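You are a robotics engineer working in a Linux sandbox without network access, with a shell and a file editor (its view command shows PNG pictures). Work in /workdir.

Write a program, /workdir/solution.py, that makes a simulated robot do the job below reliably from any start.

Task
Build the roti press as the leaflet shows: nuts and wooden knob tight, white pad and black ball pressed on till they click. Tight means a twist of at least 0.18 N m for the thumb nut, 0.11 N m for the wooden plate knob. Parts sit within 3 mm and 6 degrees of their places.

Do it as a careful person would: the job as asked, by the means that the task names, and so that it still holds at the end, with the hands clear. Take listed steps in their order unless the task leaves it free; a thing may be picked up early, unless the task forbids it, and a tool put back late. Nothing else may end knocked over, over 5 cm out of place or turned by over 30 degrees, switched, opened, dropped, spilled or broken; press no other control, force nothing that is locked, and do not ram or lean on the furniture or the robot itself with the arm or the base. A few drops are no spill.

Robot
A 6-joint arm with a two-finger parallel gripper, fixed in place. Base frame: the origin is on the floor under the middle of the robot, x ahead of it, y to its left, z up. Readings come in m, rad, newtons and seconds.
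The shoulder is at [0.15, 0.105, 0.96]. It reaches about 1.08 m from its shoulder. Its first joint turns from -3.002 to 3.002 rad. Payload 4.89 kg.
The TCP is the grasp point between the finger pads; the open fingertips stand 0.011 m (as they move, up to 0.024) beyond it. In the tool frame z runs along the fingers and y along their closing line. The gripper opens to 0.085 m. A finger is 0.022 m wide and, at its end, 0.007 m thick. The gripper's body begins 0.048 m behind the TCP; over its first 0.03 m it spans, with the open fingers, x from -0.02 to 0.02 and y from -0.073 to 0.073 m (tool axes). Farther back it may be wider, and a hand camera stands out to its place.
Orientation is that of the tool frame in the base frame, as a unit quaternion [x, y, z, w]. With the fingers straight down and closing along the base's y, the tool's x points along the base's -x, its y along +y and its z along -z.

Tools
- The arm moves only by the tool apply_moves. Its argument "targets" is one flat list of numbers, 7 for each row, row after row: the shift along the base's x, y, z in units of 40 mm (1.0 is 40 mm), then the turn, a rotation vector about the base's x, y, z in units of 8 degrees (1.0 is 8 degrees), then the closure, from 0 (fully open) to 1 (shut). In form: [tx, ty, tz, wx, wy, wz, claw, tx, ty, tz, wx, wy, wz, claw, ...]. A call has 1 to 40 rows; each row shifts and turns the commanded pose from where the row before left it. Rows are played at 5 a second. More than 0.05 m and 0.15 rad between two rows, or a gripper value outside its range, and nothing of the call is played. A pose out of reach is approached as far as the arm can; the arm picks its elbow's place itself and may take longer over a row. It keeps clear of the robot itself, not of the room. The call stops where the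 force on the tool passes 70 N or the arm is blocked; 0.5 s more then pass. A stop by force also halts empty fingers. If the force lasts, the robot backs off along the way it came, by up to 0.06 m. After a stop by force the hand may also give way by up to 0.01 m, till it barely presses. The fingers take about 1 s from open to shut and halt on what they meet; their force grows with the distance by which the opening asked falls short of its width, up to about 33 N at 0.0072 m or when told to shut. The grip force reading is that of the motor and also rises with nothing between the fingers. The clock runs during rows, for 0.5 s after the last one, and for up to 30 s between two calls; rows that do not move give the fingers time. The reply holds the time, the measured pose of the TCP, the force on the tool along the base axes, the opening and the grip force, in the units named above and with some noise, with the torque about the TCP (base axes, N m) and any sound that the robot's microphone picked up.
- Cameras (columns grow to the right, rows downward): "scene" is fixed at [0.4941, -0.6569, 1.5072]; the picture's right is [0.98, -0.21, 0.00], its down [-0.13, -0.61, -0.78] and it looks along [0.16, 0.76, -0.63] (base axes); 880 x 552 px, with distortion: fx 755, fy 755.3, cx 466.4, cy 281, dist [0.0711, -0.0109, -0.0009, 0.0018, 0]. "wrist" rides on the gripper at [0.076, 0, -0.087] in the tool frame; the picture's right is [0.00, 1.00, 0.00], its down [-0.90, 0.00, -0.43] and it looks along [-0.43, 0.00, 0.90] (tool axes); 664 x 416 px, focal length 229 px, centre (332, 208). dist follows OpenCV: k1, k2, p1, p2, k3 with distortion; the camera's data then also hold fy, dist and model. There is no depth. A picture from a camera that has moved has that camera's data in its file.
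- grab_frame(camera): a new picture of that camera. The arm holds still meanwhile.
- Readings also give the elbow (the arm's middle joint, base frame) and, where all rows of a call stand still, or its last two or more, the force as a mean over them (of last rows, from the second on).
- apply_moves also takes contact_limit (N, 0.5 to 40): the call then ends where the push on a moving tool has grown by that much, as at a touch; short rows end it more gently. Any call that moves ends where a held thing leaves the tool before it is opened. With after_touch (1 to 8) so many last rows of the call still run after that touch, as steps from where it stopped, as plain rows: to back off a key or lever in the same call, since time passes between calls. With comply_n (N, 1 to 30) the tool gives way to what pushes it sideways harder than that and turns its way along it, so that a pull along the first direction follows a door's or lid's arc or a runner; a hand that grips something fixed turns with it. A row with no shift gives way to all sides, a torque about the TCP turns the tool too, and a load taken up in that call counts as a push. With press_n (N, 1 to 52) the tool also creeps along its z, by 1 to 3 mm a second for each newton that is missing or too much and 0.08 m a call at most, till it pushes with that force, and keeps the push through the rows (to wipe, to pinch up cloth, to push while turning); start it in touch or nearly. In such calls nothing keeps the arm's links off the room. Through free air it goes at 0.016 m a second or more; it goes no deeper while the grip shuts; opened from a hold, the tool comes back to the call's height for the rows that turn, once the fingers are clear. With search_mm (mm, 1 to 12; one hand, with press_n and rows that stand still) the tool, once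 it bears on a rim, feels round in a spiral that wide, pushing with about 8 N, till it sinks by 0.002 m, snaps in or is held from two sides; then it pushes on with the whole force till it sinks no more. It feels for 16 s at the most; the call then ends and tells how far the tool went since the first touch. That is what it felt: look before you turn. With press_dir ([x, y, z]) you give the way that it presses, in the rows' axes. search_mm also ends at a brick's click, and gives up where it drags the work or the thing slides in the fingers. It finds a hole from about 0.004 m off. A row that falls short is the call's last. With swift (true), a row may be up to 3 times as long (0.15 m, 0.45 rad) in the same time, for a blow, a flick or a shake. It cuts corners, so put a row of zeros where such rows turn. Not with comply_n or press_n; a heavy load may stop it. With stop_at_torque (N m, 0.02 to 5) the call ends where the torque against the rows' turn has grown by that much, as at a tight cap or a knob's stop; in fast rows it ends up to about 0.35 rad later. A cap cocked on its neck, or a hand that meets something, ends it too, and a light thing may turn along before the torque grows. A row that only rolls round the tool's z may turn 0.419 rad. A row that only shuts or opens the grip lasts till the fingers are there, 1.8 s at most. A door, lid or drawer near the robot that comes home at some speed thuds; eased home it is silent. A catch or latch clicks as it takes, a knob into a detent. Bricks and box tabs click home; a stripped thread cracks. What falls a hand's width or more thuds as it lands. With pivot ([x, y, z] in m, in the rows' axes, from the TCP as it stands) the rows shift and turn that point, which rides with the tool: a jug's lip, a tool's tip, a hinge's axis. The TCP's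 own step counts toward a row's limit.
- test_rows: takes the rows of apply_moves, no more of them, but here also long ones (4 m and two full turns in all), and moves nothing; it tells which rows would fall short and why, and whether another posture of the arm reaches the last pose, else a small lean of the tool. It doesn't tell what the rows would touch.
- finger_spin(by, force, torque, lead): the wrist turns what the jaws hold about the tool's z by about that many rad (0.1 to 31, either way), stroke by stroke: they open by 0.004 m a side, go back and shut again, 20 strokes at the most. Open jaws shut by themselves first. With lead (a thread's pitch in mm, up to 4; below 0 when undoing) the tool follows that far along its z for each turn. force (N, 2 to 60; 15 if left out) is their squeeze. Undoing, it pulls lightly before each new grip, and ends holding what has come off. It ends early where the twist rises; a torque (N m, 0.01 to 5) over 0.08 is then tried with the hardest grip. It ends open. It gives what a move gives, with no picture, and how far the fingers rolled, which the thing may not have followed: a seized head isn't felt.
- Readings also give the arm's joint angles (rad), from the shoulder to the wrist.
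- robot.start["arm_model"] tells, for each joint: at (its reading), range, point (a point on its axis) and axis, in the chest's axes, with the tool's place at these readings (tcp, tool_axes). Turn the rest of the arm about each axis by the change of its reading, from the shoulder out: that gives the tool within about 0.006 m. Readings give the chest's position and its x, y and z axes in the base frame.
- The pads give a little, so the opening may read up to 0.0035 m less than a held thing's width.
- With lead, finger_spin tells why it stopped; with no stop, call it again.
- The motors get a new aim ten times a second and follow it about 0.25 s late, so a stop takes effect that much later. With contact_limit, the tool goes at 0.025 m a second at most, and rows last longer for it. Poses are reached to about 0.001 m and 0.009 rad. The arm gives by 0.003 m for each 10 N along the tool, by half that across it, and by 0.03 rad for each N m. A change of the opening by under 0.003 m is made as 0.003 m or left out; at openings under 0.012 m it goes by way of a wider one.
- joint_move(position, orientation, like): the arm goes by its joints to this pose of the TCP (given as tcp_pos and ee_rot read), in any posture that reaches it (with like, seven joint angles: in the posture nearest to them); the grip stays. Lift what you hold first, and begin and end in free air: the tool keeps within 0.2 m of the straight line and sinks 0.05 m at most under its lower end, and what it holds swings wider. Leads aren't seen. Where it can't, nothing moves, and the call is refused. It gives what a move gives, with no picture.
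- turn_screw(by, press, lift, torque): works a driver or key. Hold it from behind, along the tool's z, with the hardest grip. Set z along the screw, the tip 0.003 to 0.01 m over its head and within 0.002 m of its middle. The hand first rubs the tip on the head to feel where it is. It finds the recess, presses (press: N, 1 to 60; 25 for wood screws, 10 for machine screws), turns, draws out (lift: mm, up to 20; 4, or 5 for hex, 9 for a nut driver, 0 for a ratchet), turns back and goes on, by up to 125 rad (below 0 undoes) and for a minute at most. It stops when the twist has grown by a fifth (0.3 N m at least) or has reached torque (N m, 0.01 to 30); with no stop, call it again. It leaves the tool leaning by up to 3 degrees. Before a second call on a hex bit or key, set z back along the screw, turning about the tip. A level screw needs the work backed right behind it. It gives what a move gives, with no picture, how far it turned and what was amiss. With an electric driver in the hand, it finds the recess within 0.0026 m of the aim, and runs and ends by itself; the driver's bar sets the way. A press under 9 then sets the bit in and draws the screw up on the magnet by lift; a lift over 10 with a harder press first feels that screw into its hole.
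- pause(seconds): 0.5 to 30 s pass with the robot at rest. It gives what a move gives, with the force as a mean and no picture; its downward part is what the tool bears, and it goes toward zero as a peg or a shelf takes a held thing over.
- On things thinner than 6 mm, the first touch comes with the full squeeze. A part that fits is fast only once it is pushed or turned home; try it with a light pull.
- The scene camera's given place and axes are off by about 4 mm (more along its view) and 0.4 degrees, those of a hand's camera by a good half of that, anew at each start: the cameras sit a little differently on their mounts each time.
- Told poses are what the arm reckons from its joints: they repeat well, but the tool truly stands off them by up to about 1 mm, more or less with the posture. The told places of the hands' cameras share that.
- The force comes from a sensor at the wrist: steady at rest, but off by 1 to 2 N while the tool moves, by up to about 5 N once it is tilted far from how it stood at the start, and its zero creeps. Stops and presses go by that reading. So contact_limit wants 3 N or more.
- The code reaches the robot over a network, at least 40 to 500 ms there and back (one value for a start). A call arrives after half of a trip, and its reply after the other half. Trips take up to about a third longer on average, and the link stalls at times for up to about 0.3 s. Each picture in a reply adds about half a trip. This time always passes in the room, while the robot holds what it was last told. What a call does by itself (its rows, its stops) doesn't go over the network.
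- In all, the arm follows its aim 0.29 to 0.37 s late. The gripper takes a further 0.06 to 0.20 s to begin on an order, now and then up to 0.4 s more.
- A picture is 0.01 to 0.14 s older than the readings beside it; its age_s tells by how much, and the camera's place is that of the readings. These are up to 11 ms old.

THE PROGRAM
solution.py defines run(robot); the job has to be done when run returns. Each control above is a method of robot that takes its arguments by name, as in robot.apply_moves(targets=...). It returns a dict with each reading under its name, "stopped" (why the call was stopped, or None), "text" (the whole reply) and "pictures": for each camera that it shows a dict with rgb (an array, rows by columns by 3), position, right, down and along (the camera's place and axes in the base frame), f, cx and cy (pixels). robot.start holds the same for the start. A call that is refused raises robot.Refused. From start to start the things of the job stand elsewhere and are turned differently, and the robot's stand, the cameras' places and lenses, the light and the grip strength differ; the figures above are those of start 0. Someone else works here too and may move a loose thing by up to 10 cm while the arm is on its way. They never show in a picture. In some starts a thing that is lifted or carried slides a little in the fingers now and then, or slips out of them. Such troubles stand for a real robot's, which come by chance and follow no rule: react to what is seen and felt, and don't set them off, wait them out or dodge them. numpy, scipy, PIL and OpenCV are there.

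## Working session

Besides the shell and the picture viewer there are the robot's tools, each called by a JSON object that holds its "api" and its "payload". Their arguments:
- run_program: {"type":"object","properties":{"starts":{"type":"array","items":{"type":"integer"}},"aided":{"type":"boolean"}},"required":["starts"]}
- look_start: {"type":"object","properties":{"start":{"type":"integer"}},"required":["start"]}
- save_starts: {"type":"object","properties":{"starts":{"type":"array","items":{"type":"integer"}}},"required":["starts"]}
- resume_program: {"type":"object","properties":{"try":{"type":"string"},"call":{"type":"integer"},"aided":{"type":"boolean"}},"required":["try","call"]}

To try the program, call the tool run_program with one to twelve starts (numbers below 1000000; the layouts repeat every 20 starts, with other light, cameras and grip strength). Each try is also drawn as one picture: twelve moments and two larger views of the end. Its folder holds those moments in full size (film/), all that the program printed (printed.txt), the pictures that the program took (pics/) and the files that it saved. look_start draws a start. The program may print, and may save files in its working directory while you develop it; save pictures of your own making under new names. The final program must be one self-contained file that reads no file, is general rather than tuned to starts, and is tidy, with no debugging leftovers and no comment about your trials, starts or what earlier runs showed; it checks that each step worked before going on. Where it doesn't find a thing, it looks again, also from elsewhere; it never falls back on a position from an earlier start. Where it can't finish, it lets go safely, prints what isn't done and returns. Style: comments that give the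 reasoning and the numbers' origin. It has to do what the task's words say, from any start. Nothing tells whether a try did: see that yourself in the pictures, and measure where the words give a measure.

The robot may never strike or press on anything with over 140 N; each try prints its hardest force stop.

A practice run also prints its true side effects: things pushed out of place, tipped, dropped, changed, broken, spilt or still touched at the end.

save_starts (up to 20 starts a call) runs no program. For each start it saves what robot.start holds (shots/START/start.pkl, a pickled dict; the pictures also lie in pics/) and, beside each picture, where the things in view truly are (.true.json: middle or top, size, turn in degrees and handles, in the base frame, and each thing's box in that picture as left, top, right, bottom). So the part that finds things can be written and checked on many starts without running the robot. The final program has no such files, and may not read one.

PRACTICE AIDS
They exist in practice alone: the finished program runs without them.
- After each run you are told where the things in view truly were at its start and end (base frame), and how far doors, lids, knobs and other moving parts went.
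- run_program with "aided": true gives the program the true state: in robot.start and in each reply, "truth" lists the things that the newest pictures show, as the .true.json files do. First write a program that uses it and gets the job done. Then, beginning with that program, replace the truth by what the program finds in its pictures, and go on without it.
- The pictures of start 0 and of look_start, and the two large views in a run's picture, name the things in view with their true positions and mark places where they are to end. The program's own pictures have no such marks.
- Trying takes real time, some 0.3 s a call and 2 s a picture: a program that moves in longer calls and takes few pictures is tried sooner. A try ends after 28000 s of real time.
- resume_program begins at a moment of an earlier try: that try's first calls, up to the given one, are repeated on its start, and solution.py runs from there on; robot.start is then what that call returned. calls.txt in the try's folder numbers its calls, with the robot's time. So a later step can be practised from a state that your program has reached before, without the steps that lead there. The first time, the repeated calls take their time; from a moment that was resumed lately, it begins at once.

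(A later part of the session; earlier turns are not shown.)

```bash
cd /workdir && cat src/30_view.py
```

```text
# ---------------------------------------------------------------- pictures

class View:
    """One picture with its camera.  'mount' corrects the told place of the camera."""

    def __init__(self, picture, mount=None, opening=None):
        axes = np.array([picture[k] for k in ("right", "down", "along")], float).T
        self.told = pose(picture["position"], Rotation.from_matrix(axes).as_rotvec())
        self.set_mount(np.eye(4) if mount is None else mount)
        self.focal = np.array([picture["f"], picture.get("fy", picture["f"])], float)
        # The told centre counts from the picture's corner, array indices from the first pixel's middle.
        self.centre = np.array([picture["cx"], picture["cy"]], float) - 0.5
        self.dist = np.array(picture.get("dist", np.zeros(5)), float)
        self.rgb = np.asarray(picture["rgb"])
        self.smooth = cv2.GaussianBlur(self.rgb.astype(np.float32), (0, 0), 0.6)
        self.stroke_maps = {}
        self.slope = [cv2.Scharr(self.smooth, -1, dx, 1 - dx) / 32 for dx in (1, 0)]
        self.opening = opening
        self.clear = np.zeros(self.rgb.shape[:2], bool)
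        self.clear[3:-3, 3:-3] = True
        if opening is not None:
            self.tool = self.told @ inverse(CAMERA_ON_TOOL)
            self.clear &= ~self.outline(fingers_in_view(round(opening / MM)), self.tool, grow=2)

    def set_mount(self, mount):
        self.pose = self.told @ mount
        self.eye = self.pose[:3, 3]

    def project(self, points, camera=None):
        camera = self.pose if camera is None else camera
        local = (np.asarray(points, float) - camera[:3, 3]) @ camera[:3, :3]
        depth = np.maximum(local[..., 2], 5 * MM)
        x, y = local[..., 0] / depth, local[..., 1] / depth
        if self.dist.any():
            k1, k2, p1, p2, k3 = self.dist
            r2 = np.minimum(x * x + y * y, 3.0)   # the lens formula folds back far outside the picture
            scale = 1 + r2 * (k1 + r2 * (k2 + r2 * k3))
            x, y = (x * scale + 2 * p1 * x * y + p2 * (r2 + 2 * x * x),
                    y * scale + 2 * p2 * x * y + p1 * (r2 + 2 * y * y))
        return np.stack([x, y], -1) * self.focal + self.centre

    def on_level(self, pixels, height):
        """Where the rays through these pixels meet a level plane."""
        xy = (np.asarray(pixels, float).reshape(-1, 1, 2) - self.centre) / self.focal
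        xy = cv2.undistortPoints(xy, np.eye(3), self.dist).reshape(-1, 2)
        rays = np.c_[xy, np.ones(len(xy))] @ self.pose[:3, :3].T
        return self.eye + rays * ((height - self.eye[2]) / np.minimum(rays[:, 2], -0.02))[:, None]

    def pixel_size(self, point):
        return np.linalg.norm(point - self.eye) / self.focal[0]

    def pick(self, image, pixels):
        """The image's values at the nearest pixels; off the picture, those of its border."""
        at = np.rint(pixels).astype(int)
        return image[at[..., 1].clip(0, image.shape[0] - 1), at[..., 0].clip(0, image.shape[1] - 1)]

    def outline(self, shape, T, grow=0):
        """The pixels that a shape covers."""
        mask = np.zeros(self.rgb.shape[:2], np.uint8)
        for corners in shape.corners:
            points = apply(T, corners)
            depth = (points - self.eye) @ self.pose[:3, 2] - 0.01
            # What lies behind the camera is cut off, 0.01 m before the lens.
            front, back = np.nonzero(np.outer(depth > 0, depth <= 0))
            cuts = points[front] + (points[back] - points[front]) * (depth[front] / (depth[front] - depth[back]))[:, None]
            points = np.vstack([points[depth > 0], cuts])
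            if len(points):
                cv2.fillConvexPoly(mask, cv2.convexHull((self.project(points) * 8).astype(np.int32)), 1, shift=3)
        if grow:
            mask = cv2.dilate(mask, np.ones((2 * grow + 1, 2 * grow + 1), np.uint8))
        return mask > 0

    def edges(self, shape, T, others=(), masked=True):
        """A shape's edge points in sight: in its own axes, as pixels, and the way across each edge."""
        own, along = shape.edges(apply(inverse(T), self.eye))
        points = apply(T, own)
        pixels = self.project(points)
        keep = self.pick(self.clear, pixels) if masked else np.ones(len(own), bool)
        for other, place in others:
            back = inverse(place)
            keep &= ~other.hides(apply(back, self.eye), apply(back, points))
        step = self.project(apply(T, own + 0.1 * MM * along)) - pixels
        return own[keep], pixels[keep], unit(step[keep, ::-1] * [1, -1])

    @cached_property
    def tints(self):
        """Logarithms of brightness, red over green and blue over green: a colour cast only adds to them."""
        logs = np.log(cv2.GaussianBlur(self.smooth, (0, 0), 0.7) + 8)
        return np.dstack([logs.mean(-1), logs[..., 0] - logs[..., 1], logs[..., 2] - logs[..., 1]])

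    def strokes(self, slack):
        """Eight maps, one for each way across: is there such an edge within 'slack' pixels (0..255)?"""
        if slack not in self.stroke_maps:
            light = self.smooth.mean(-1) + 20
            change = [np.linalg.norm(self.slope[0] * float(np.cos(a)) + self.slope[1] * float(np.sin(a)), axis=-1)
                      for a in np.arange(8) * np.pi / 8]
            maps = [np.clip(((change[k] - change[k - 4]) / light - 0.015) / 0.06, 0, 1) * self.clear for k in range(8)]
            block = np.ones((2 * slack + 1, 2 * slack + 1), np.uint8)
            self.stroke_maps[slack] = np.array([cv2.GaussianBlur(cv2.dilate((m * 255).astype(np.uint8), block),
                                                                 (0, 0), 0.8 * slack) for m in maps])
        return self.stroke_maps[slack]

    def rating(self, points):
        """How well points can be seen here: near and from above is best; 0 where they are out of sight."""
        towards = self.eye - points
        return self.pick(self.clear, self.project(points)) * towards[..., 2] / np.sum(towards ** 2, -1)

    def contrast(self, pixels, across):
        """How sharply the colour changes across an edge there, as a share of the brightness per pixel."""
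        def sample(image):
            flat_map = pixels.reshape(len(pixels), -1, 2).astype(np.float32)
            found = cv2.remap(image, flat_map, None, cv2.INTER_CUBIC, borderMode=cv2.BORDER_REPLICATE)
            return found.reshape(pixels.shape[:-1] + (3,))

        change = sample(self.slope[0]) * across[..., :1] + sample(self.slope[1]) * across[..., 1:]
        return np.linalg.norm(change, axis=-1), sample(self.smooth).mean(-1)

    def match(self, pixels, across, reach):
        """For each edge point: how far across it the picture's edge lies (px), and a weight 0..1."""
        steps = np.arange(-reach - 0.5, reach + 0.6, 0.5)
        change, light = self.contrast(pixels[:, None] + steps[:, None] * across[:, None], across[:, None])
        before, here, after = change[:, :-2], change[:, 1:-1], change[:, 2:]
        peaks = np.where((here > before) & (here >= after), here, 0)
        best = (peaks * np.exp(-0.5 * (steps[1:-1] / reach) ** 2)).argmax(1)
        before, here, after, peak = (a[np.arange(len(best)), best] for a in (before, here, after, peaks))
        offset = steps[best + 1] + 0.25 * (after - before) / np.maximum(2 * here - before - after, 1e-6)
        # Grain and wood pattern stay under about 3 % a pixel; the parts' edges reach 10 % and more.
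        share = peak / (light[np.arange(len(best)), best + 1] + 20)
        return np.where(peak > 0, offset, 0), np.clip((share - 0.025) / 0.08, 0, 1)


def adjust(scene, spreads, reaches=(3, 2, 1.5, 1.5), masked=True):
    """Finds the numbers x for which the shapes' edges fall on those in the pictures.

    scene(x) lists (view, camera pose, shape, pose, hiding things); 'spreads' are the sizes that
    the numbers are expected to have.  Returns x and the share of the edges that were found.
    """
    spreads = np.asarray(spreads, float)
    x, support = np.zeros(len(spreads)), 0.0
    for reach in reaches:
        matches = []
        for view, camera, shape, T, others in scene(x):
            view.pose, view.eye = camera, camera[:3, 3]
            own, pixels, across = view.edges(shape, T, others, masked)
            offset, weight = view.match(pixels, across, reach) if len(own) else np.zeros((2, 0))
            matches.append((own, pixels + offset[:, None] * across, across, weight))
        weight = np.concatenate([m[3] for m in matches] + [[]])
        if len(weight) < 8:
            return x, 0.0

        def misses(x):
            return np.concatenate([np.sum((view.project(apply(T, own), camera) - seen) * across, 1)
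                                   for (view, camera, _, T, _), (own, seen, across, _) in zip(scene(x), matches)])

        miss = misses(x)
        slopes = np.array([(misses(x + d) - miss) / 1e-3 for d in np.diag(spreads) * 1e-3]).T
        step = np.zeros(len(x))
        for _ in range(4):
            # Neighbouring points err alike, so each counts as if it were good to 1 px only.
            trust = weight / (1 + ((miss + slopes @ step) / (0.3 * reach)) ** 2)
            step = -np.linalg.solve(slopes.T @ (slopes * trust[:, None]) + np.eye(len(x)),
                                    slopes.T @ (trust * miss) + x / spreads)
        x = x + step * spreads
        support = np.mean(np.minimum(2 * weight, 1) * (np.abs(miss + slopes @ step) < 0.9))
    return x, support


def refine(views, shape, T, spreads, others=(), reaches=(4, 3, 2, 1.5, 1.5)):
    """A better pose for a shape, and its support.  The spreads are mm along and degrees about its own axes."""
    spreads = np.array(spreads) * [MM, MM, MM, DEG, DEG, DEG]
    free = np.eye(6)[spreads > 0]

    def moved(x):
        return T @ pose(x @ free[:, :3], x @ free[:, 3:])

    x, support = adjust(lambda x: [(v, v.pose, shape, moved(x), others) for v in views], free @ spreads, reaches)
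    return moved(x), support


def scan(views, shape, poses, half, step, slack=1):
    """Slides each of the poses over a level square; returns the one with most edges in the pictures."""
    shifts = grid(half, step).reshape(-1, 3)
    best_score, best = 0.0, poses[0]
    for T in poses:
        hits, count = np.zeros(len(shifts)), 20   # a few points alone prove nothing
        for view in views:
            own, _, across = view.edges(shape, T)
            some = slice(None, None, len(own) // 60 + 1)
            ways = np.rint(np.arctan2(across[some, 1], across[some, 0]) / (np.pi / 8)).astype(int) % 8
            maps = view.strokes(slack)
            at = np.rint(view.project(apply(T, own[some])[:, None] + shifts)).astype(int)
            hits += maps[ways[:, None], at[..., 1].clip(0, maps.shape[1] - 1),
                         at[..., 0].clip(0, maps.shape[2] - 1)].sum(0) / 255
            count += len(ways)
        if hits.max() / count > best_score:
            best_score, best = hits.max() / count, shifted(T, shifts[hits.argmax()])
    return best_score, best


def best_views(views, point, count=3):
    rated = sorted(((view.rating(point), k) for k, view in enumerate(views)), reverse=True)
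    return [views[k] for rating, k in rated[:count] if rating > 0]


def yaws(at, period, step):
    """Upright poses at a point, through one period; a round thing needs only one."""
    return [flat(at, yaw) for yaw in np.arange(0, period + 1e-9, step)]
```

```bash
cd /workdir && cat src/40_bench.py src/50_arm.py
```

```text
# ---------------------------------------------------------------- what stands on the table

class Thing:
    def __init__(self, shape, T, kind=None):
        self.shape, self.T, self.kind = shape, T, kind
        self.regrasped = self.stuck = False

    @property
    def middle(self):
        return apply(self.T, self.shape.middle)


def gap_between(shape, T, other, place, enough=0.03):
    """The gap between two shapes, below 0 where they overlap; 'enough' if it is at least that."""
    gaps = [enough]
    for a, b, into in ((shape, other, inverse(place) @ T), (other, shape, inverse(T) @ place)):
        points = apply(into, np.vstack([a.points, a.corners[0].mean(0)]))
        points = points[np.all(np.abs(points - b.middle) < b.size / 2 + enough, 1)]
        if len(points):
            gaps.append(b.distance(points).min())
    return min(gaps)


class Bench:
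    """The table and the things on it, as found in pictures."""

    CELL = 4 * MM

    def __init__(self):
        self.level = None     # height of the table top
        self.white = None     # tint of the base's disc
        self.area = None      # the table top's outline
        self.base = None
        self.leaflets, self.trays, self.loose, self.fitted = [], [], [], []

    def things(self):
        return [self.base] + self.leaflets + self.trays + self.loose + self.fitted

    def floor(self, point):
        """The height of the tray's floor or of the table under a point."""
        for tray in self.trays:
            if np.all(np.abs(apply(inverse(tray.T), point))[:2] < tray.shape.size[:2] / 2):
                return self.level + TRAY_FLOOR * MM
        return self.level

    def inside(self, point):
        """How far a point is from the table's edge; below 0 beyond it."""
        return cv2.pointPolygonTest(self.area, (float(point[0]), float(point[1])), True)

    def move_base(self, T):
        for part in self.fitted:
            part.T = T @ inverse(self.base.T) @ part.T
        self.base.T = T

    def gap(self, shape, T, things):
        """The least gap between a shape and some things, up to 0.03 m."""
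        points = apply(T, shape.points[::4])
        near = [thing for thing in things if np.linalg.norm(points - thing.middle, axis=1).min()
                < np.linalg.norm(thing.shape.size) / 2 + 0.04]
        return min([gap_between(shape, T, thing.shape, thing.T) for thing in near], default=0.03)

    # ---- colours

    def shows(self, tint, tints):
        return np.sum(((tints - self.white - tint[0]) / tint[1]) ** 2, -1) < 1

    def tints_from_above(self, views, points):
        """The tints at points, each from the view that sees it best."""
        ratings = np.array([view.rating(points) for view in views])
        tints = np.full(points.shape, -9.0)
        for k, view in enumerate(views):
            best = (ratings.argmax(0) == k) & (ratings[k] > 0)
            tints[best] = view.pick(view.tints, view.project(points[best]))
        return tints

    def filled(self, views, kind, T):
        """The share of a part's outline that has its colour."""
        inner = [view.tints[view.outline(kind.shape, T) & view.clear] for view in views]
        return np.mean(np.r_[self.shows(kind.tint, np.vstack(inner)), False])

    # ---- the big things

    @staticmethod
    def discs(views, tiles, count):
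        """The likeliest places of a 150 mm disc, such as both plates have; the tiles are 0.12 m wide."""
        found, places = [], []
        for at in tiles:
            seeing = best_views(views, at)
            score, T = scan(seeing, DISC_SHAPE, [flat(at)], 0.06, 6 * MM, 3)
            if score > 0.3:
                # Print has edges everywhere; a plate has few within its rim.
                within = seeing[0].project(apply(T, circle(50, 0, 60) * MM))
                found.append((score - seeing[0].pick(seeing[0].strokes(3).max(0), within).mean() / 400, T[:3, 3]))
        for _, at in sorted(found, key=lambda f: -f[0]):
            places += [at] * all(apart(at, place) > 0.02 for place in places)
        return places[:count]

    def find_base(self, views, around, levels, half):
        """The pose of the base, or None."""
        tiles = [[*(around + shift)[:2], level + 0.043] for level in levels
                 for shift in grid(half, 0.12).reshape(-1, 3)]
        found = []
        for at in self.discs(views, np.array(tiles), 5):
            seeing = best_views(views, at)
            _, T = scan(seeing, BASE_SHAPE, yaws(at - 0.043 * UP, 2 * np.pi, 3 * DEG), 12 * MM, 4 * MM, 2)
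            # The board looks the same both ways round; only the studs' heights differ.
            found += [self.fit_mount(seeing, turned(T, turn * UP)) for turn in (0, np.pi)]
        for view in views:
            view.set_mount(np.eye(4))
        _, T, support = max(found, key=lambda f: f[2], default=(None, None, 0))
        return T if support > 0.7 else None

    @staticmethod
    def fit_mount(views, T):
        """Fits the camera's mount and the base's pose together: (mount, pose, support)."""
        def scene(x):
            return [(view, view.told @ pose(x[:3], x[3:6]), BASE_SHAPE, T @ flat(x[6:9], x[9]), ()) for view in views]

        x, support = adjust(scene, [2.5 * MM] * 3 + [0.25 * DEG] * 3 + [4 * MM] * 3 + [2 * DEG],
                            (8, 6, 4, 3, 2, 2, 1.5, 1.5))
        return pose(x[:3], x[3:6]), T @ flat(x[6:9], x[9]), support

    def calibrate(self, views, T):
        """Takes the table's height and the white from the base; returns the camera's mount and its support."""
        mount, T, support = self.fit_mount(views, T)
        for view in views:
            view.set_mount(mount)
        self.base, self.level = Thing(BASE_SHAPE, T), T[2, 3]
        self.white = np.median(self.tints_from_above(views, apply(T, circle(50, DISC_TOP, 60) * MM)), 0)
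        return mount, support

    def find_table(self, views):
        """The table is what has the commonest colour round the base; its outline is convex."""
        points = self.base.T[:3, 3] + grid(1.0, 0.01)
        tints = self.tints_from_above(views, points)
        ring = tints[np.abs(apart(points, self.base.T[:3, 3]) - 0.19) < 0.02]
        alike = np.sum(((ring[:, None] - ring) / (0.4, 0.045, 0.06)) ** 2, -1) < 1
        colour = np.median(ring[alike[alike.sum(1).argmax()]], 0)
        mask = np.sum(((tints - colour) / (0.6, 0.05, 0.08)) ** 2, -1) < 1
        mask = cv2.morphologyEx(mask.astype(np.uint8), cv2.MORPH_OPEN, np.ones((3, 3), np.uint8))
        _, labels, sizes, _ = cv2.connectedComponentsWithStats(mask)
        patches = (mask > 0) & (sizes[labels, cv2.CC_STAT_AREA] > 40)   # specks on walls and floor are smaller
        own = np.vstack([points[patches], apply(self.base.T, BASE_SHAPE.corners[0])])
        self.area = cv2.convexHull(own[:, :2].astype(np.float32))

    def find_leaflet(self, views):
        """It stands behind the base and faces the robot, more or less.

        Print has edges everywhere, so the search goes by the step from the dark table to the white paper.
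        """
        away = np.arctan2(self.base.T[1, 3], self.base.T[0, 3])
        spots = (self.base.T[:3, 3] + 0.25 * heading(away) + grid(0.26, 0.012)).reshape(-1, 3)
        border = ([(0, y, 1, 0) for y in np.linspace(-0.195, 0.195, 14)]
                  + [(up, side * 0.21, 0, -side) for up in np.linspace(0.015, 0.2, 8) for side in (1, -1)])
        on_sheet = np.array([(0.5, 0, 0.866), (0, 1, 0)])   # up its slope and along its foot
        pairs = np.array([(np.array(border)[:, :2] + inwards * np.array(border)[:, 2:]) @ on_sheet for inwards in (0.01, -0.01)])
        found = []
        for yaw in away + np.arange(-60, 61, 4) * DEG:
            points, score = apply(flat(0, yaw), pairs)[:, :, None] + spots, 0
            for view in views:
                pixels = view.project(points)
                inner, outer = view.pick(view.tints[..., 0], pixels)
                score = score + np.sum(np.clip(inner - outer, -0.5, 0.5) * view.pick(view.clear, pixels).all(0), 0)
            found.append((score.max(), flat(spots[score.argmax()], yaw)))
        found.sort(key=lambda f: -f[0])
        T, support = max((refine(views, LEAFLET_SHAPE, T, (9, 9, 0, 0, 0, 3), reaches=(9, 6, 4, 3, 2))
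                          for _, T in found[:3]), key=lambda f: f[1])
        self.leaflets = [Thing(LEAFLET_SHAPE, T)] if support > 0.25 else []
        return support

    def mask_leaflet(self, view):
        """The leaflet shows the same parts as lie on the table; it is blanked out."""
        for leaflet in self.leaflets:
            view.clear &= ~view.outline(leaflet.shape, leaflet.T)
        return view

    def find_trays(self, views):
        """One lies under the small parts, one under the plate and the lever."""
        self.trays = []
        for long in (False, True):
            parts = [part.middle for part in self.loose if (part.kind in (PLATE, LEVER)) == long]
            if parts:
                at = np.r_[np.median(parts, 0)[:2], self.level]
                seeing = best_views(views, at, 4)
                _, T = scan(seeing, TRAY_SHAPE, yaws(at, np.pi, 3 * DEG), 0.12, 6 * MM, 3)
                _, T = scan(seeing, TRAY_SHAPE, [turned(T, t * DEG * UP) for t in range(-3, 4)], 0.01, 1.5 * MM)
                T, support = refine(seeing, TRAY_SHAPE, T, (2, 2, 0, 0, 0, 1), reaches=(2, 1.5, 1.5))
                if support > 0.3:
                    self.trays.append(Thing(TRAY_SHAPE, T))
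                    self.trays[-1].score = support

    # ---- the parts

    def judge(self, views, kind, T, spreads=(3, 3, 3, 0, 0, 6), reaches=(3, 2, 1.5)):
        """A part's refined pose, and how well edges and colour bear it out (0..1)."""
        spreads = np.array(spreads) * [1, 1, 1, 1, 1, kind.period > 0]
        T, support = refine(views, kind.shape, T, spreads, reaches=reaches)
        return T, support * min(1, self.filled(views, kind, T) / 0.6) if views else 0.0

    def candidates(self, views, kind, points, tints):
        """Places where there may be an upright part of this kind, as (score, pose)."""
        height = self.level + TRAY_FLOOR * MM / 2
        coloured = self.shows(kind.tint, tints).astype(np.float32)
        every = {PLATE: 30, LEVER: 18}.get(kind, 7)   # cells to a tile: 120, 72 or 28 mm
        shares = cv2.blur(coloured, (every, every))[::every, ::every]
        tiles = points[::every, ::every][shares > (0.08 if kind is LEVER else 0.12)] * [1, 1, 0] + height * UP
        if kind is PLATE:
            discs = self.discs(views, tiles + PLATE_H * MM * UP, 3)
            return [scan(best_views(views, at), kind.shape, yaws(at - PLATE_H * MM * UP, kind.period, 3 * DEG),
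                         6 * MM, 3 * MM) for at in discs]
        if kind is LEVER:
            found, red = [], points[coloured > 0]
            for at in tiles:
                # The red bar gives the direction but for a half turn.
                along = np.linalg.eigh(np.cov(red[apart(red, at) < 0.07, :2].T))[1][:, 1]
                turns = np.arctan2(along[1], along[0]) + np.r_[-8:9:2, 172:189:2] * DEG
                found.append(scan(best_views(views, at), kind.shape, [flat(at, t) for t in turns], 0.04, 4 * MM, 2))
            return found
        return [scan(best_views(views, at), kind.shape, yaws(at, kind.period, 10 * DEG), 0.016, 2 * MM) for at in tiles]

    def find_parts(self, views, wanted, around, half):
        """Adds to the loose parts up to wanted[kind] more, from a square about a point."""
        points = grid(half, self.CELL) + [*around[:2], self.level + 0.015]
        tints = self.tints_from_above(views, points)
        outline = np.zeros(points.shape[:2], np.uint8)
        cv2.fillConvexPoly(outline, np.rint((self.area - points[0, 0, :2]) / self.CELL).astype(np.int32), 1)
        tints[outline == 0] = -9
        for thing in [self.base] + self.leaflets + self.loose:
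            tints[thing.shape.distance(apply(inverse(thing.T), points)) < 4 * MM] = -9
        found = []
        for kind in (kind for kind in KINDS if wanted.get(kind)):
            rough = sorted(self.candidates(views, kind, points, tints), key=lambda f: -f[0])
            tried = []
            for score, T in rough:
                if score > 0.2 and len(tried) < 2 * wanted[kind] + 4 and all(apart(T[:3, 3], t) > 8 * MM for t in tried):
                    tried.append(T[:3, 3])
                    found.append((*self.judge(best_views(views, T[:3, 3]), kind, T), kind))
        wanted = dict(wanted)
        for T, score, kind in sorted(found, key=lambda f: -f[1]):
            free = all(gap_between(kind.shape, T, t.shape, t.T) > -3 * MM
                       for t in [self.base] + self.leaflets + self.loose)
            if score > 0.35 and wanted[kind] and free and abs(T[2, 3] - self.level - 3 * MM) < 9 * MM:
                wanted[kind] -= 1
                self.loose.append(Thing(kind.shape, T, kind))
                self.loose[-1].score = score
        return found


# ---------------------------------------------------------------- the arm

def pointing(at, facing, lean=0.0):
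    """A tool pose with the fingers down, the camera looking along 'facing', the tips leant that way."""
    return pose(at, Rotation.from_euler("ZY", (facing, np.pi - lean)).as_rotvec())


def facing_of(tool):
    return np.arctan2(-tool[0, 1], tool[1, 1])


class Arm:
    """Moves, grips and pictures, all in the frame of the hand camera's told places."""

    SHOULDER = np.array([0.06, 0.0, 0.96])     # from the arm's model: on the first joint's axis
    UPPER, FORE = 0.425, 0.392                 # the two long links
    SIDE, WRIST, HAND = 0.1333, 0.0997, 0.242  # offset of the wrist beside the arm, its link, wrist to TCP
    THICK = 0.05                               # radius of forearm and wrist
    ROLL = 173 * DEG                           # the last joint ends at 175 degrees

    def __init__(self, robot):
        self.robot = robot
        self.claw = 0.0
        self.mount = np.eye(4)
        self.offset = np.zeros(3)
        self.clicks = 0
        self.note(robot.start)

    def note(self, reply):
        self.reply = reply
        self.told = pose(reply["tcp_pos"], Rotation.from_quat(reply["ee_rot"]).as_rotvec())
        self.opening, self.lift = reply["gripper_width"], reply["contact_force"][2]
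        self.clicks += any(line.startswith("heard") and ("snap" in line or "click" in line)
                           for line in reply.get("text", "").splitlines())
        return reply

    @property
    def tool(self):
        return shifted(self.told, self.offset)

    @property
    def span(self):
        """The widest that the fingers will stand in the next move."""
        return max(self.opening, 0.085 * (1 - self.claw))

    # ---- where it can go

    def outward(self, point):
        return np.arctan2(point[1] - self.SHOULDER[1], point[0] - self.SHOULDER[0])

    def posture(self, tool):
        """For a tool pose: the first joint, the last joint, and the wrist's bends from the hand back."""
        centre = tool[:3, 3] - self.HAND * tool[:3, 2]
        swing = self.outward(centre) - np.arcsin(min(1, self.SIDE / apart(centre, self.SHOULDER)))
        left = heading(swing + np.pi / 2)
        link = unit(np.cross(left, tool[:3, 2]))
        roll = np.arctan2(np.cross(link, tool[:3, 0]) @ tool[:3, 2], link @ tool[:3, 0])
        return swing, roll, [centre, centre + self.WRIST * link, centre + self.WRIST * link - self.SIDE * left]

    def stretch(self, tool):
        """By how much a pose is too far away; the last 4 mm are left out, as the elbow locks there."""
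        return np.linalg.norm(self.posture(tool)[2][-1] - self.SHOULDER) - (self.UPPER + self.FORE - 4 * MM)

    def reaches(self, tool):
        return abs(self.posture(tool)[1]) < self.ROLL and -0.66 < self.stretch(tool) < 0

    def within_reach(self, tool):
        """The pose, drawn towards the robot as far as need be."""
        for _ in range(5):
            if self.stretch(tool) > 0:
                tool = shifted(tool, -(self.stretch(tool) + MM) * heading(self.outward(tool[:3, 3])))
        return tool

    def spine(self, tool):
        """Points along the middle of wrist and forearm."""
        centre, bend, wrist = self.posture(tool)[2]
        span = np.linalg.norm(wrist - self.SHOULDER)
        along = unit(wrist - self.SHOULDER)
        foot = (self.UPPER ** 2 - self.FORE ** 2 + span ** 2) / (2 * span)
        elbow = self.SHOULDER + foot * along + np.sqrt(max(self.UPPER ** 2 - foot ** 2, 0)) * unit(UP - along[2] * along)
        chain = [centre + 0.08 * tool[:3, 2], centre, bend, wrist, elbow]
        return np.vstack([np.linspace(a, b, count) for a, b, count in zip(chain, chain[1:], (3, 4, 5, 12))])

    def path(self, here, there, step):
        """Poses, one for each row, that turn the way round that the last joint allows."""
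        (swing0, roll0, _), (swing1, roll1, _) = self.posture(here), self.posture(there)
        spin = (roll1 - swing1) - (roll0 - swing0)
        rest = turn_between(here @ flat(0, spin), there)
        shift = (there - here)[:3, 3]
        count = int(max(np.linalg.norm(shift) / step, (abs(spin) + np.linalg.norm(rest)) / 0.145)) + 1
        return [shifted(turned(here @ flat(0, share * spin), share * rest), share * shift)
                for share in np.arange(1, count + 1) / count]

    # ---- what it does

    def row(self, shift=(0, 0, 0), turn=(0, 0, 0)):
        return np.r_[np.array(shift) / 0.04, np.array(turn) / (8 * DEG), self.claw]

    def still(self, count):
        return [self.row()] * count

    def play(self, rows, **options):
        """Plays rows, 40 to a call; returns why they were stopped, or None."""
        for first in range(0, len(rows), 40):
            targets = [float(v) for row in rows[first:first + 40] for v in row]
            if self.note(self.robot.apply_moves(targets=targets, **options))["stopped"]:
                return self.reply["stopped"]
        return None

    def move(self, *stations, step=0.04, rest=3, **options):
        """The arm follows 0.35 s late: a still row keeps each corner, three let it come to rest."""
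        rows, here = [], self.tool
        for there in stations:
            rows += self.still(1 if rows else 0)
            for T in self.path(here, there, step):
                rows.append(self.row((T - here)[:3, 3], turn_between(here, T)))
                here = T
        return self.play(rows + self.still(rest), **options)

    def settle(self, target, tries=3):
        """The joints stick within about 0.7 mm of their aim, so the aim is nudged by what is missing."""
        tips = (0, 0, 0.03)
        for _ in range(tries):
            if apart(apply(target, tips), apply(self.tool, tips)) > 0.5 * MM:
                self.move(target, rest=1)

    def aim_fingers(self, opening):
        self.claw = float(np.clip(1 - opening / 0.085, 0, 1))

    def grip(self, opening, rest=0):
        self.aim_fingers(opening)
        self.play(self.still(1 + rest))

    def roll(self, angle):
        """Rows that turn the hand about its own axis; such rows may be 0.419 rad long."""
        count = int(abs(angle) / 0.41) + 1
        return [self.row(turn=self.told[:3, 2] * angle / count)] * count

    def look(self):
        view = View(self.robot.grab_frame(camera="wrist")["pictures"]["wrist"], self.mount, self.opening)
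        self.offset = (view.tool - self.told)[:3, 3]
        return view
```

```bash
cd /workdir && cat src/55_plan.py
```

```text
# ---------------------------------------------------------------- choosing grasps, spots and ways

class Seat:
    """Where a part belongs (mm), on the base or on the part of kind 'on', and how far it slides to get there."""

    def __init__(self, kind, at, slide, on=None, torque=None, clicks=False):
        self.kind, self.at, self.slide, self.on = kind, np.array(at) * MM, slide * MM, on
        self.torque, self.clicks = torque, clicks


def leaflet_steps():
    """The leaflet's steps 2 to 11.  The torques are 1.4 times what counts as tight."""
    def pair(kind, x, z, slide, **more):
        return [Seat(kind, (x, y, z), slide, **more) for y in (BLOCK_Y, -BLOCK_Y)]

    def bearing(end, block, height, axle):
        top = BOARD_TOP + height
        return (pair(block, end * AXLE_X, BOARD_TOP, height + CAP_H + STICKS_OUT) + [axle]
                + pair(CAP, end * AXLE_X, top, CAP_H + STICKS_OUT)
                + pair(NUT, end * (AXLE_X + HOLE_X), top + CAP_H, STICKS_OUT, torque=0.25))

    return (bearing(-1, LOW, LOW_H, Seat(PLATE, (0, 0, DISC_TOP - 0.5), 8))
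            + [Seat(KNOB, (0, KNOB_Y, PLATE_H), STICKS_OUT, on=PLATE, torque=0.16),
               Seat(PAD, (0, 0, PLATE_H), STICKS_OUT, on=PLATE, clicks=True)]
            + bearing(1, TALL, TALL_H, Seat(LEVER, (0, 0, DISC_TOP + PLATE_H + PAD_H), 8))
            + [Seat(BALL, (BALL_X, 0, LEVER_H), STICKS_OUT, on=LEVER, clicks=True)])


class Grasp:
    """'hold' is the held part's pose in the tool's axes; 'above' takes the fingertips clear of its top.

    The closing fingers turn the part by 'skew'.
    """

    CLEAR = 0.012

    def __init__(self, hold, skew, width, opening, depth, cost):
        self.hold, self.skew, self.width, self.opening, self.cost = hold, skew, width, opening, cost
        self.above = depth + self.CLEAR
        self.seen, self.support = hold, 1.0   # how the hand camera saw the part as the fingers shut

    def tool(self, T):
        return T @ inverse(self.hold)

    def onto(self, T):
        """The tool pose for taking the part from a pose."""
        return self.tool(turned(T, self.skew * UP))


class Planner:
    TIGHT, ROOMY = 1.5 * MM, 6 * MM   # gaps beside the fingers: the least (things are known to 1 mm), and ample

    def __init__(self, arm, bench):
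        self.arm, self.bench = arm, bench
        self.failed = []   # tool poses at which the fingers met something unforeseen

    def room(self, tool, opening, things, held=None):
        """The least gap round hand, forearm and a held (shape, hold); the table is known well and counts 4 mm lower."""
        bodies = [(hand_shape(round(opening / MM)), tool)] + ([(held[0], tool @ held[1])] if held else [])
        spine = self.arm.spine(tool)
        gaps = [spine[:, 2].min() - Arm.THICK - self.bench.level]
        for shape, T in bodies:
            gaps += [apply(T, shape.points)[:, 2].min() - self.bench.level + 4 * MM, self.bench.gap(shape, T, things)]
        for thing in things:
            if gaps[0] < 0.14 or thing in self.bench.leaflets:   # all else is lower than that
                gaps.append(thing.shape.distance(apply(inverse(thing.T), spine)).min() - Arm.THICK)
        return min(gaps)

    def shaft(self, tool, above, opening, things):
        """The least room on the way straight down to a pose; -1 if the arm does not reach."""
        if not (self.arm.reaches(tool) and self.arm.reaches(raised(tool, above))):
            return -1.0
        gap = 1.0
        for height in np.linspace(0, above, 3):
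            if gap > 0:
                gap = min(gap, self.room(raised(tool, height), opening, things))
        return gap

    def others(self, part):
        return [thing for thing in self.bench.things() if thing is not part]

    # ---- grasps

    def grasps(self, kind, T, leans=(0,), skews=(0,), asides=(0,), lifts=(0,)):
        """Grasps of an upright part, cheapest first.

        The plain grasp costs least.  It may be varied: the hand leant and skewed (degrees), the fingers
        set aside along their width, and lifted for a shallower hold (mm).
        """
        found = []
        top = apply(T, kind.shape.points)[:, 2].max()
        turns = np.arange(0, 2 * np.pi - 0.01, np.pi if kind.period else 15 * DEG)
        for (rank, (at, axis, width, beyond)), turn, lean, skew, aside, lift in product(
                enumerate(kind.grips), turns, leans, skews if kind.period == np.pi else (0,), asides, lifts):
            facing = np.arctan2(T[1, axis], T[0, axis]) - np.pi / 2 + turn + skew * DEG
            tips = apply(T, at) + (lift * MM - beyond) * UP
            tool = pointing(tips, facing, lean * DEG) @ pose((aside * MM, 0, -finger_reach(width)))
            # A leaning finger's lower corner has to stay 2.5 mm off the floor.
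            lowest = apply(tool, [(x, 0, finger_reach(width)) for x in (-0.01, 0.01)])[:, 2].min()
            tried = any(apart(tool[:3, 3], old[:3, 3]) < 4 * MM and tool[2, 3] < old[2, 3] + 2 * MM
                        and np.linalg.norm(turn_between(tool, old)) < 0.4 for old in self.failed)
            if lowest > T[2, 3] + 2.5 * MM and not tried and self.arm.reaches(tool):
                cost = (rank + abs(lean) / 10 + abs(skew) / 5 + abs(aside) / 6 + lift / 1.4
                        + (self.arm.posture(tool)[1] / np.pi) ** 2)
                hold, span = inverse(tool) @ turned(T, skew * DEG * UP), width + 0.022 * abs(skew) * DEG
                found += [Grasp(hold, skew * DEG, width, span + spare * MM, top - lowest, cost + more)
                          for spare, more in ((12, 0), (6, 2))]
        return sorted(found, key=lambda grasp: grasp.cost)

    def best(self, options, room_of):
        """The option for which cost and want of room add up least; each mm short of ample counts 1."""
        best, least = None, np.inf
        for option in options:
            if option.cost < least:
                room = room_of(option)
                if room > self.TIGHT and option.cost + max(0, self.ROOMY - room) / MM < least:
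                    best, least = option, option.cost + max(0, self.ROOMY - room) / MM
        return best

    def seat_pose(self, seat):
        carrier = next((part for part in self.bench.fitted if part.kind is seat.on), self.bench.base)
        return carrier, flat(apply(carrier.T, seat.at), yaw_of(carrier.T))

    def seating(self, seat, grasp):
        """How to turn the held part at its seat: (room, turn about the vertical)."""
        T, things = self.seat_pose(seat)[1], self.bench.things()
        found = []
        for turn in np.arange(0, 2 * np.pi - 0.01, seat.kind.period or 30 * DEG):
            tool = grasp.tool(turned(T, turn * UP))
            room = self.shaft(tool, seat.slide + 0.02, grasp.width + 8 * MM, things)
            roll = abs(self.arm.posture(tool)[1])
            found.append((min(room, self.ROOMY) - roll * MM / 2, room, turn))
        return max(found)[1:]

    def direct(self, part, T, seat):
        """An upright grasp of the part at pose T with which it can be seated as well."""
        def room_of(grasp):
            room = self.shaft(grasp.onto(T), grasp.above, grasp.opening, self.others(part))
            return min(room, self.seating(seat, grasp)[0]) if room > self.TIGHT and part.kind.period else room

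        return self.best(self.grasps(part.kind, T, lifts=(0, 3)), room_of)

    def any_grasp(self, part, things=None):
        things = self.others(part) if things is None else things
        grasps = self.grasps(part.kind, part.T, range(-60, 61, 6), (0, 8, -8, 16, -16), (0, 6, -6), (0, 3, 6.5))
        return self.best(grasps, lambda grasp: self.shaft(grasp.onto(part.T), grasp.above, grasp.opening, things))

    def in_the_way(self, part):
        """The loose parts but for which the part could be grasped."""
        grasp = self.any_grasp(part, [t for t in self.others(part) if t not in self.bench.loose])
        return [other for other in self.bench.loose if grasp and other is not part
                and self.shaft(grasp.onto(part.T), grasp.above, grasp.opening, [other]) <= self.TIGHT]

    def free_spot(self, part, grasp, seat=None, away_from=None):
        """A pose near by at which the part can be set down, and from which it can go to its seat."""
        bench, things = self.bench, self.others(part)
        radius = np.linalg.norm(part.shape.size[:2]) / 2
        spots = (bench.base.T[:3, 3] + grid(0.6, 0.025)).reshape(-1, 3)
        spots = spots[np.abs(apart(spots, Arm.SHOULDER) - 0.59) < 0.25]
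        if away_from is not None:
            spots = spots[apart(spots, away_from) > 0.2]
        for thing in things:
            spots = spots[thing.shape.distance(apply(inverse(thing.T), spots + 6 * MM * UP))
                          > part.shape.size[:2].min() / 2 + 0.015]
        here = part.T[:3, 3]
        for spot in spots[np.argsort(apart(spots, here) + 0.3 * apart(spots, bench.base.T[:3, 3]))][:250]:
            if bench.inside(spot) < radius + 0.03:
                continue
            for turn in np.array([0, 45, -45, 90, -90, 135, -135, 180]) * DEG:
                yaw = yaw_of(part.T) + self.arm.outward(spot) - self.arm.outward(here) + turn
                T = flat((*spot[:2], bench.floor(spot)), yaw)
                if (bench.gap(part.shape, T, things) > 0.015
                        and self.shaft(grasp.tool(T), grasp.above, grasp.width + 0.012, things) > self.ROOMY
                        and (seat is None or self.direct(part, T, seat))):
                    return T
        return None

    # ---- ways

    def viewpoint(self, point, facing, height, opening, held):
        """A tool pose with the camera over a point, or as near over it as the arm gets."""
        outward = self.arm.outward(point)
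        for rise in (0, 0.04, 0.1, 0.2):
            for way, lean in [(facing, 0), (facing + 0.3, 0), (facing - 0.3, 0)] + [(outward, a) for a in (0, 0.25, 0.5)]:
                tool = pointing(point + (height + rise) * UP, way, lean) @ pose(-CAMERA_ON_TOOL[:3, 3])
                tool = self.arm.within_reach(tool)
                x, y, depth = apply(inverse(tool @ CAMERA_ON_TOOL), point)
                # The fingers hide the picture's lower half.
                if (abs(x) < 0.6 * depth and -0.7 * depth < y < -0.03 * depth and self.arm.reaches(tool)
                        and self.room(tool, opening, self.bench.things(), held) > 0.012):
                    return tool
        return None

    def route(self, goal, opening, held):
        """Stations to a goal: straight for a short hop, else up, across and down, round or over the leaflet."""
        arm, here, things = self.arm, self.arm.tool, self.bench.things()

        def lifted(tool, clear):
            tips = apply(tool, (0, 0, finger_reach(opening)))[2]
            lowest = min(tips, apply(tool @ held[1], held[0].points)[:, 2].min()) if held else tips
            return arm.within_reach(raised(tool, max(0, self.bench.level + clear - lowest)))

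        def nearer(tool):
            far = apart(tool[:3, 3], Arm.SHOULDER)
            return shifted(tool, -np.clip(far - 0.4, 0, 0.15) * heading(arm.outward(tool[:3, 3])))

        # Loose parts are up to 0.053 m high, the press 0.123 m, the leaflet 0.257 m.  Things may have
        # been moved since they were seen, so a long way keeps above the press wherever it leads.
        short = apart(here[:3, 3], goal[:3, 3]) < 0.1
        options = [[goal], [lifted(here, 0.065), lifted(goal, 0.065), goal]] if short else []
        for clear in (0.135, 0.29):
            up, over = lifted(here, clear), lifted(goal, clear)
            options += [[up, over, goal], [up, nearer(up), nearer(over), over, goal]]
        ends = [min(0.01, self.room(tool, opening, things, held) - 2 * MM) for tool in (here, goal)]
        best, most = None, -8 * MM
        for stations in options:
            needs = [min(ends)] if len(stations) == 1 else [ends[0]] + [0.01] * (len(stations) - 2) + [ends[1]]
            spare = min(min(self.room(tool, opening, things, held) - need, 3 * MM - arm.stretch(tool))
                        for a, b, need in zip([here] + stations, stations, needs) for tool in arm.path(a, b, 0.02))
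            if spare > most:
                best, most = stations, spare
            if spare >= 0:
                break
        return best and [b for a, b in zip([here] + best, best) if not np.allclose(a, b, atol=1e-4) or b is goal]
```

```bash
cd /workdir && sed -n 1,260p src/60_job.py
```

```text
# ---------------------------------------------------------------- the job

def trace(*words):
    pass


class Trouble(Exception):
    """A step did not go as it should; 'at' is where to look before it is tried again."""

    def __init__(self, what, at=None):
        super().__init__(what)
        self.at = at


class Job:
    def __init__(self, robot):
        self.robot = robot
        self.arm, self.bench = Arm(robot), Bench()
        self.plan = Planner(self.arm, self.bench)
        self.held = self.grasp = None
        self.steps, self.done = leaflet_steps(), 0
        self.fan = []   # tool poses that together see the whole table

    # ---- getting about

    def load(self):
        return self.held and (self.held.shape, self.grasp.hold)

    def check(self, stopped=None):
        """Raises if the held part is gone or a move was cut short."""
        if self.held and self.arm.opening < self.grasp.width - 5 * MM:
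            name, self.held = self.held.kind.name, None
            raise Trouble(f"the {name} slipped out of the fingers", self.arm.tool[:3, 3])
        if stopped:
            raise Trouble(f"a move was stopped: {stopped}", self.arm.tool[:3, 3])

    def go(self, goal):
        stations = goal is not None and self.plan.route(goal, self.arm.span, self.load())
        if not stations:
            raise Trouble("there is no clear way")
        self.check(self.arm.move(*stations))

    def look_down(self, points, facing, height):
        """A picture from over the first of the points that the camera can get over."""
        tools = (self.plan.viewpoint(point, facing, height, self.arm.span, self.load()) for point in points)
        self.go(next((tool for tool in tools if tool is not None), None))
        return self.arm.look()

    def mask_held(self, view):
        if self.held:
            view.clear &= ~view.outline(self.held.shape, view.tool @ self.grasp.hold, grow=3)
        return view

    # ---- finding things

    def ring(self, azimuth, radius, lean=0.0):
        """At this height the fingertips pass 0.06 m over the leaflet of a 0.74 m table."""
        return pointing(Arm.SHOULDER + radius * heading(azimuth) + 0.11 * UP, azimuth, lean)

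    def views_from(self, tools):
        views = []
        for tool in tools:
            if np.linalg.norm(self.arm.tool - tool) > 0.02:
                self.check(self.arm.move(tool))
            views.append(self.mask_held(self.arm.look()))
        return views

    def survey(self):
        """Finds base, table, leaflet, parts and trays, and on the way the hand camera's true mount."""
        arm, bench = self.arm, self.bench
        arm.move(raised(arm.tool, max(0, 1.07 - arm.tool[2, 3])), rest=0)
        # The fixed camera looks at the work, so its aim tells which way to turn first.
        scene = View(self.robot.start["pictures"]["scene"])
        aim = scene.on_level([scene.centre], 0.74)[0]
        self.fan = [self.ring(arm.outward(aim) + turn * DEG, 0.46) for turn in (-25, 0, 25, 50)]
        views = self.views_from(self.fan)
        T = bench.find_base(views, aim, [0.74], 0.48)
        if T is None:
            more = [self.ring(arm.outward(aim) + turn * DEG, 0.46) for turn in (75, 37, 12, -12, -50)]
            self.fan, views = self.fan + more, views + self.views_from(more)
            T = bench.find_base(views, aim, [0.70, 0.72, 0.74, 0.76, 0.78], 0.6)
        if T is None:
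            raise Trouble("the base was not found")
        bench.calibrate(views, T)
        support = bench.find_leaflet(views)
        trace('leaflet', support)
        # Turning the hand shows the mount's sideways error, leaning it the error along the fingers.
        centre, outward = bench.base.T[:3, 3] + 0.045 * UP, arm.outward(bench.base.T[:3, 3])
        close = []
        for turn, lean, ahead in ((-100, 0, 0), (0, 25, -0.11), (0, -25, 0.05), (90, 0, 0)):
            eye = centre + 0.23 * UP + ahead * heading(outward)
            tool = pointing(eye, outward + turn * DEG, lean * DEG) @ pose(-CAMERA_ON_TOOL[:3, 3])
            while self.plan.room(tool, 0.085, bench.things()) < 0.025:
                tool = raised(tool, 0.02)
            self.go(arm.within_reach(tool))
            close.append(self.arm.look())
        arm.mount, support = bench.calibrate(close + views, bench.base.T)
        trace('base', bench.base.T, support, 'mount', arm.mount[:3, 3] * 1e3)
        bench.find_leaflet(views)
        bench.find_table([bench.mask_leaflet(view) for view in views])
        outer = [self.ring(outward + turn * DEG, 0.73, 15 * DEG) for turn in (36, 18, 0, -15, -30, -45)]
        outer = [tool for tool in outer if bench.inside(tool[:3, 3]) > -0.08]
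        self.go(outer[0])
        self.fan, views = self.fan + outer, views + self.views_from(outer)
        bench.find_table([bench.mask_leaflet(view) for view in views])
        self.take_stock(views, centre, 0.8)
        bench.find_trays(views)
        trace('trays', *[t.T for t in bench.trays], *[t.score for t in bench.trays])

    def missing(self):
        have = [part.kind for part in self.bench.loose + self.bench.fitted + [self.held] if part]
        return {kind: kind.count - have.count(kind) for kind in KINDS if have.count(kind) < kind.count}

    def take_stock(self, views, around, half):
        """Forgets the loose parts that are not where they were, and looks for all that are missing."""
        bench = self.bench
        for part in list(bench.loose):
            seeing = best_views(views, part.middle)
            if len(seeing) > 1 and np.abs(part.middle - around)[:2].max() < half - 0.04:
                part.T, score = bench.judge(seeing, part.kind, part.T)
                if score < 0.55:
                    bench.loose.remove(part)
        bench.find_parts([bench.mask_leaflet(view) for view in views], self.missing(), around, half)
        trace('stock', *[f'{p.kind.name}:{p.score:.2f}' for p in bench.loose if p.score < 0.8], 'missing', [k.name for k in self.missing()])

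    def look_again(self, at):
        """Looks from three sides round a point; if parts are missing then, over the whole table."""
        if not self.held:
            self.arm.aim_fingers(0.085)
        if at is not None:
            at, outward = np.r_[at[:2], self.bench.level], self.arm.outward(at)
            aside = 0.2 if self.held and self.held.kind is PLATE else 0.07
            views = [self.mask_held(self.look_down([at + aside * heading(outward + turn * DEG), at], outward, 0.28))
                     for turn in (-90, 180, 90)]
            self.find_base_again(views)
            self.take_stock(views, at, 0.22)
        if at is None or self.missing():
            self.go(self.fan[0])
            views = self.views_from(self.fan)
            self.find_base_again(views)
            self.take_stock(views, self.bench.base.T[:3, 3], 0.8)
            self.bench.find_trays(views)

    def fit_base(self, views, T, spreads, reaches=(4, 3, 2, 1.5, 1.5)):
        hiding = [(part.shape, T @ inverse(self.bench.base.T) @ part.T) for part in self.bench.fitted]
        return refine(views, BASE_SHAPE, T, spreads, hiding, reaches)

    def find_base_again(self, views):
        """The base is loose too, and may have been pushed."""
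        bench = self.bench
        views = best_views(views, bench.base.middle)
        if len(views) > 1:
            T, support = self.fit_base(views, bench.base.T, (3, 3, 0, 0, 0, 2))
            if support < 0.5:
                poses = [turned(bench.base.T, turn * DEG * UP) for turn in range(-45, 46, 3)]
                found = self.fit_base(views, scan(views, BASE_SHAPE, poses, 0.13, 5 * MM, 2)[1], (5, 5, 0, 0, 0, 3))
                T, support = max(found, (T, support), key=lambda f: f[1])
            trace('base again', T, support)
            if support > 0.4:
                bench.move_base(T)

    # ---- taking and setting down

    def pick(self, part, choose):
        """Takes a part with the grasp that choose() gives for it."""
        arm, bench, kind = self.arm, self.bench, part.kind
        grasp = choose()
        arm.aim_fingers(max(grasp.opening, 0.045))
        # The whole part has to be in the picture, or a long one's place along itself stays unknown.
        facing, length = facing_of(grasp.onto(part.T)), part.shape.size.max()
        overhead = self.look_down([part.middle - 0.1 * length * heading(facing)], facing, max(0.17, 1.2 * length))
        poses = [turned(part.T, turn * DEG * UP) for turn in ((0, -4, 4) if kind.period else (0,))]
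        T = scan([overhead], kind.shape, poses, 0.008, 2 * MM)[1]
        T, score = bench.judge([overhead], kind, T, (3, 3, 0, 0, 0, 4))
        trace('overhead', kind.name, T, score, (T - part.T)[:3, 3] * 1e3)
        if score < 0.4:
            bench.loose.remove(part)
            raise Trouble(f"the {kind.name} is no longer where it was", part.middle)
        moved, part.T = apart(T[:3, 3], part.T[:3, 3]) > 2 * MM, T
        grasp = choose() if moved else grasp
        if grasp is None:
            raise Trouble(f"the {kind.name} has been moved", part.middle)
        arm.aim_fingers(grasp.opening)
        self.go(raised(grasp.onto(T), grasp.above))
        # Two views that far apart give the height as well.
        part.T, score = bench.judge([overhead, arm.look()], kind, T, (2, 2, 3, 0, 0, 3), (5, 3, 2, 1.5, 1.5))
        trace('both', part.T, score, 'over floor', (part.T[2, 3] - bench.floor(part.middle)) * 1e3, 'cost', grasp.cost)
        if score < 0.4:
            raise Trouble(f"the {kind.name} has been moved", part.middle)
        tool, empty = grasp.onto(part.T), arm.lift
        if arm.move(raised(tool, grasp.above - 6 * MM), tool, rest=0, contact_limit=6):
            # A finger has met a rim or the like; 5 mm of the part between the fingers will still do.
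            arm.move(raised(arm.tool, 1.5 * MM), rest=1)
            if (arm.tool - tool)[2, 3] > max(grasp.above - Grasp.CLEAR - 5 * MM, 2.5 * MM):
                self.plan.failed.append(tool)
                arm.move(raised(tool, grasp.above), rest=0)
                raise Trouble(f"the fingers met something beside the {kind.name}", part.middle)
        arm.grip(0, rest=2)
        if abs(arm.opening - grasp.width) > 4 * MM:
            self.plan.failed.append(tool)
            arm.grip(grasp.opening)
            arm.move(raised(tool, grasp.above), rest=0)
            raise Trouble(f"the fingers did not shut on the {kind.name}", part.middle)
        view = arm.look()
        along = 2 if length < 0.1 else 0.3
        T, support = refine([view], kind.shape, turned(part.T, grasp.skew * UP), (along, 2, 0, 0, 0, 3 * (kind.period > 0)))
        grasp.hold = inverse(view.tool) @ T
        bench.loose.remove(part)
        self.held, self.grasp = part, grasp
        grasp.seen, grasp.support = self.in_hand(view, [0])
        trace('gripped', (T - part.T)[:3, 3] * 1e3, support, 'hold', grasp.hold[:3, 3] * 1e3, 'seen', (grasp.seen - grasp.hold)[:3, 3] * 1e3, grasp.support)
        self.check(arm.move(raised(arm.tool, min(grasp.above, 0.025)), step=0.015, rest=0))
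        trace('load', empty - arm.lift)
        if empty - arm.lift > kind.weight + 2.5:
            # It is caught on something, and that is coming up with it.
            arm.move(view.tool, step=0.005, rest=1)
            part.stuck = True
            bench.loose.append(self.let_go(grasp.opening - grasp.width))
            raise Trouble(f"the {kind.name} is stuck", part.middle)

    def in_hand(self, view, drops):
        """The held part's pose in the tool's axes, and its support; it may have slid down by about one of the drops (mm)."""
        fits = [refine([view], self.held.shape, raised(view.tool @ self.grasp.hold, -drop * MM),
                       (0.05, 0.05, 2, 0, 0, 0), reaches=(3, 2, 1.5, 1.5)) for drop in drops]
        T, support = max(fits, key=lambda fit: fit[1])
        return inverse(view.tool) @ T, support

    def check_hold(self, view):
        """Allows for a slide down between the fingers; False if the part is not seen in a known way.

        The fit is set against that at the grasp, so that the model's faults cancel.
        """
        grasp, kind = self.grasp, self.held.kind
        now, support = self.in_hand(view, (0, 3, 6, 9))
        slide = (now - grasp.seen)[:3, 3]
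        trace('in hand', slide * 1e3, support, 'was', grasp.support)
        if np.linalg.norm(slide) > 0.8 * MM and support > 0.45:
            grasp.hold, grasp.seen = shifted(grasp.hold, slide), now
        if kind is BALL:
            # The ball can also roll between the fingers; its flat top shows that.
            centre = pose(kind.grips[0][0])
            T, better = self.rolled(view, view.tool @ grasp.hold @ centre, inverse(centre))
            trace('rolled', np.degrees(turn_between(view.tool @ grasp.hold, T)), better)
            if better > support + 0.1:
                grasp.hold, support = inverse(view.tool) @ T, better
                grasp.seen = grasp.hold
        return support > 0.6 * grasp.support

    def rolled(self, view, centre, back):
        fits = []
        for turn in grid(6 * DEG, 6 * DEG).reshape(-1, 3):
            def place(x):
                return centre @ pose(x[:3], turn + np.r_[x[3:], 0]) @ back

            x, support = adjust(lambda x: [(view, view.pose, self.held.shape, place(x), ())],
                                [0.1 * MM, 0.1 * MM, MM, 3 * DEG, 3 * DEG])
            fits.append((place(x), support))
        return max(fits, key=lambda fit: fit[1])
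```

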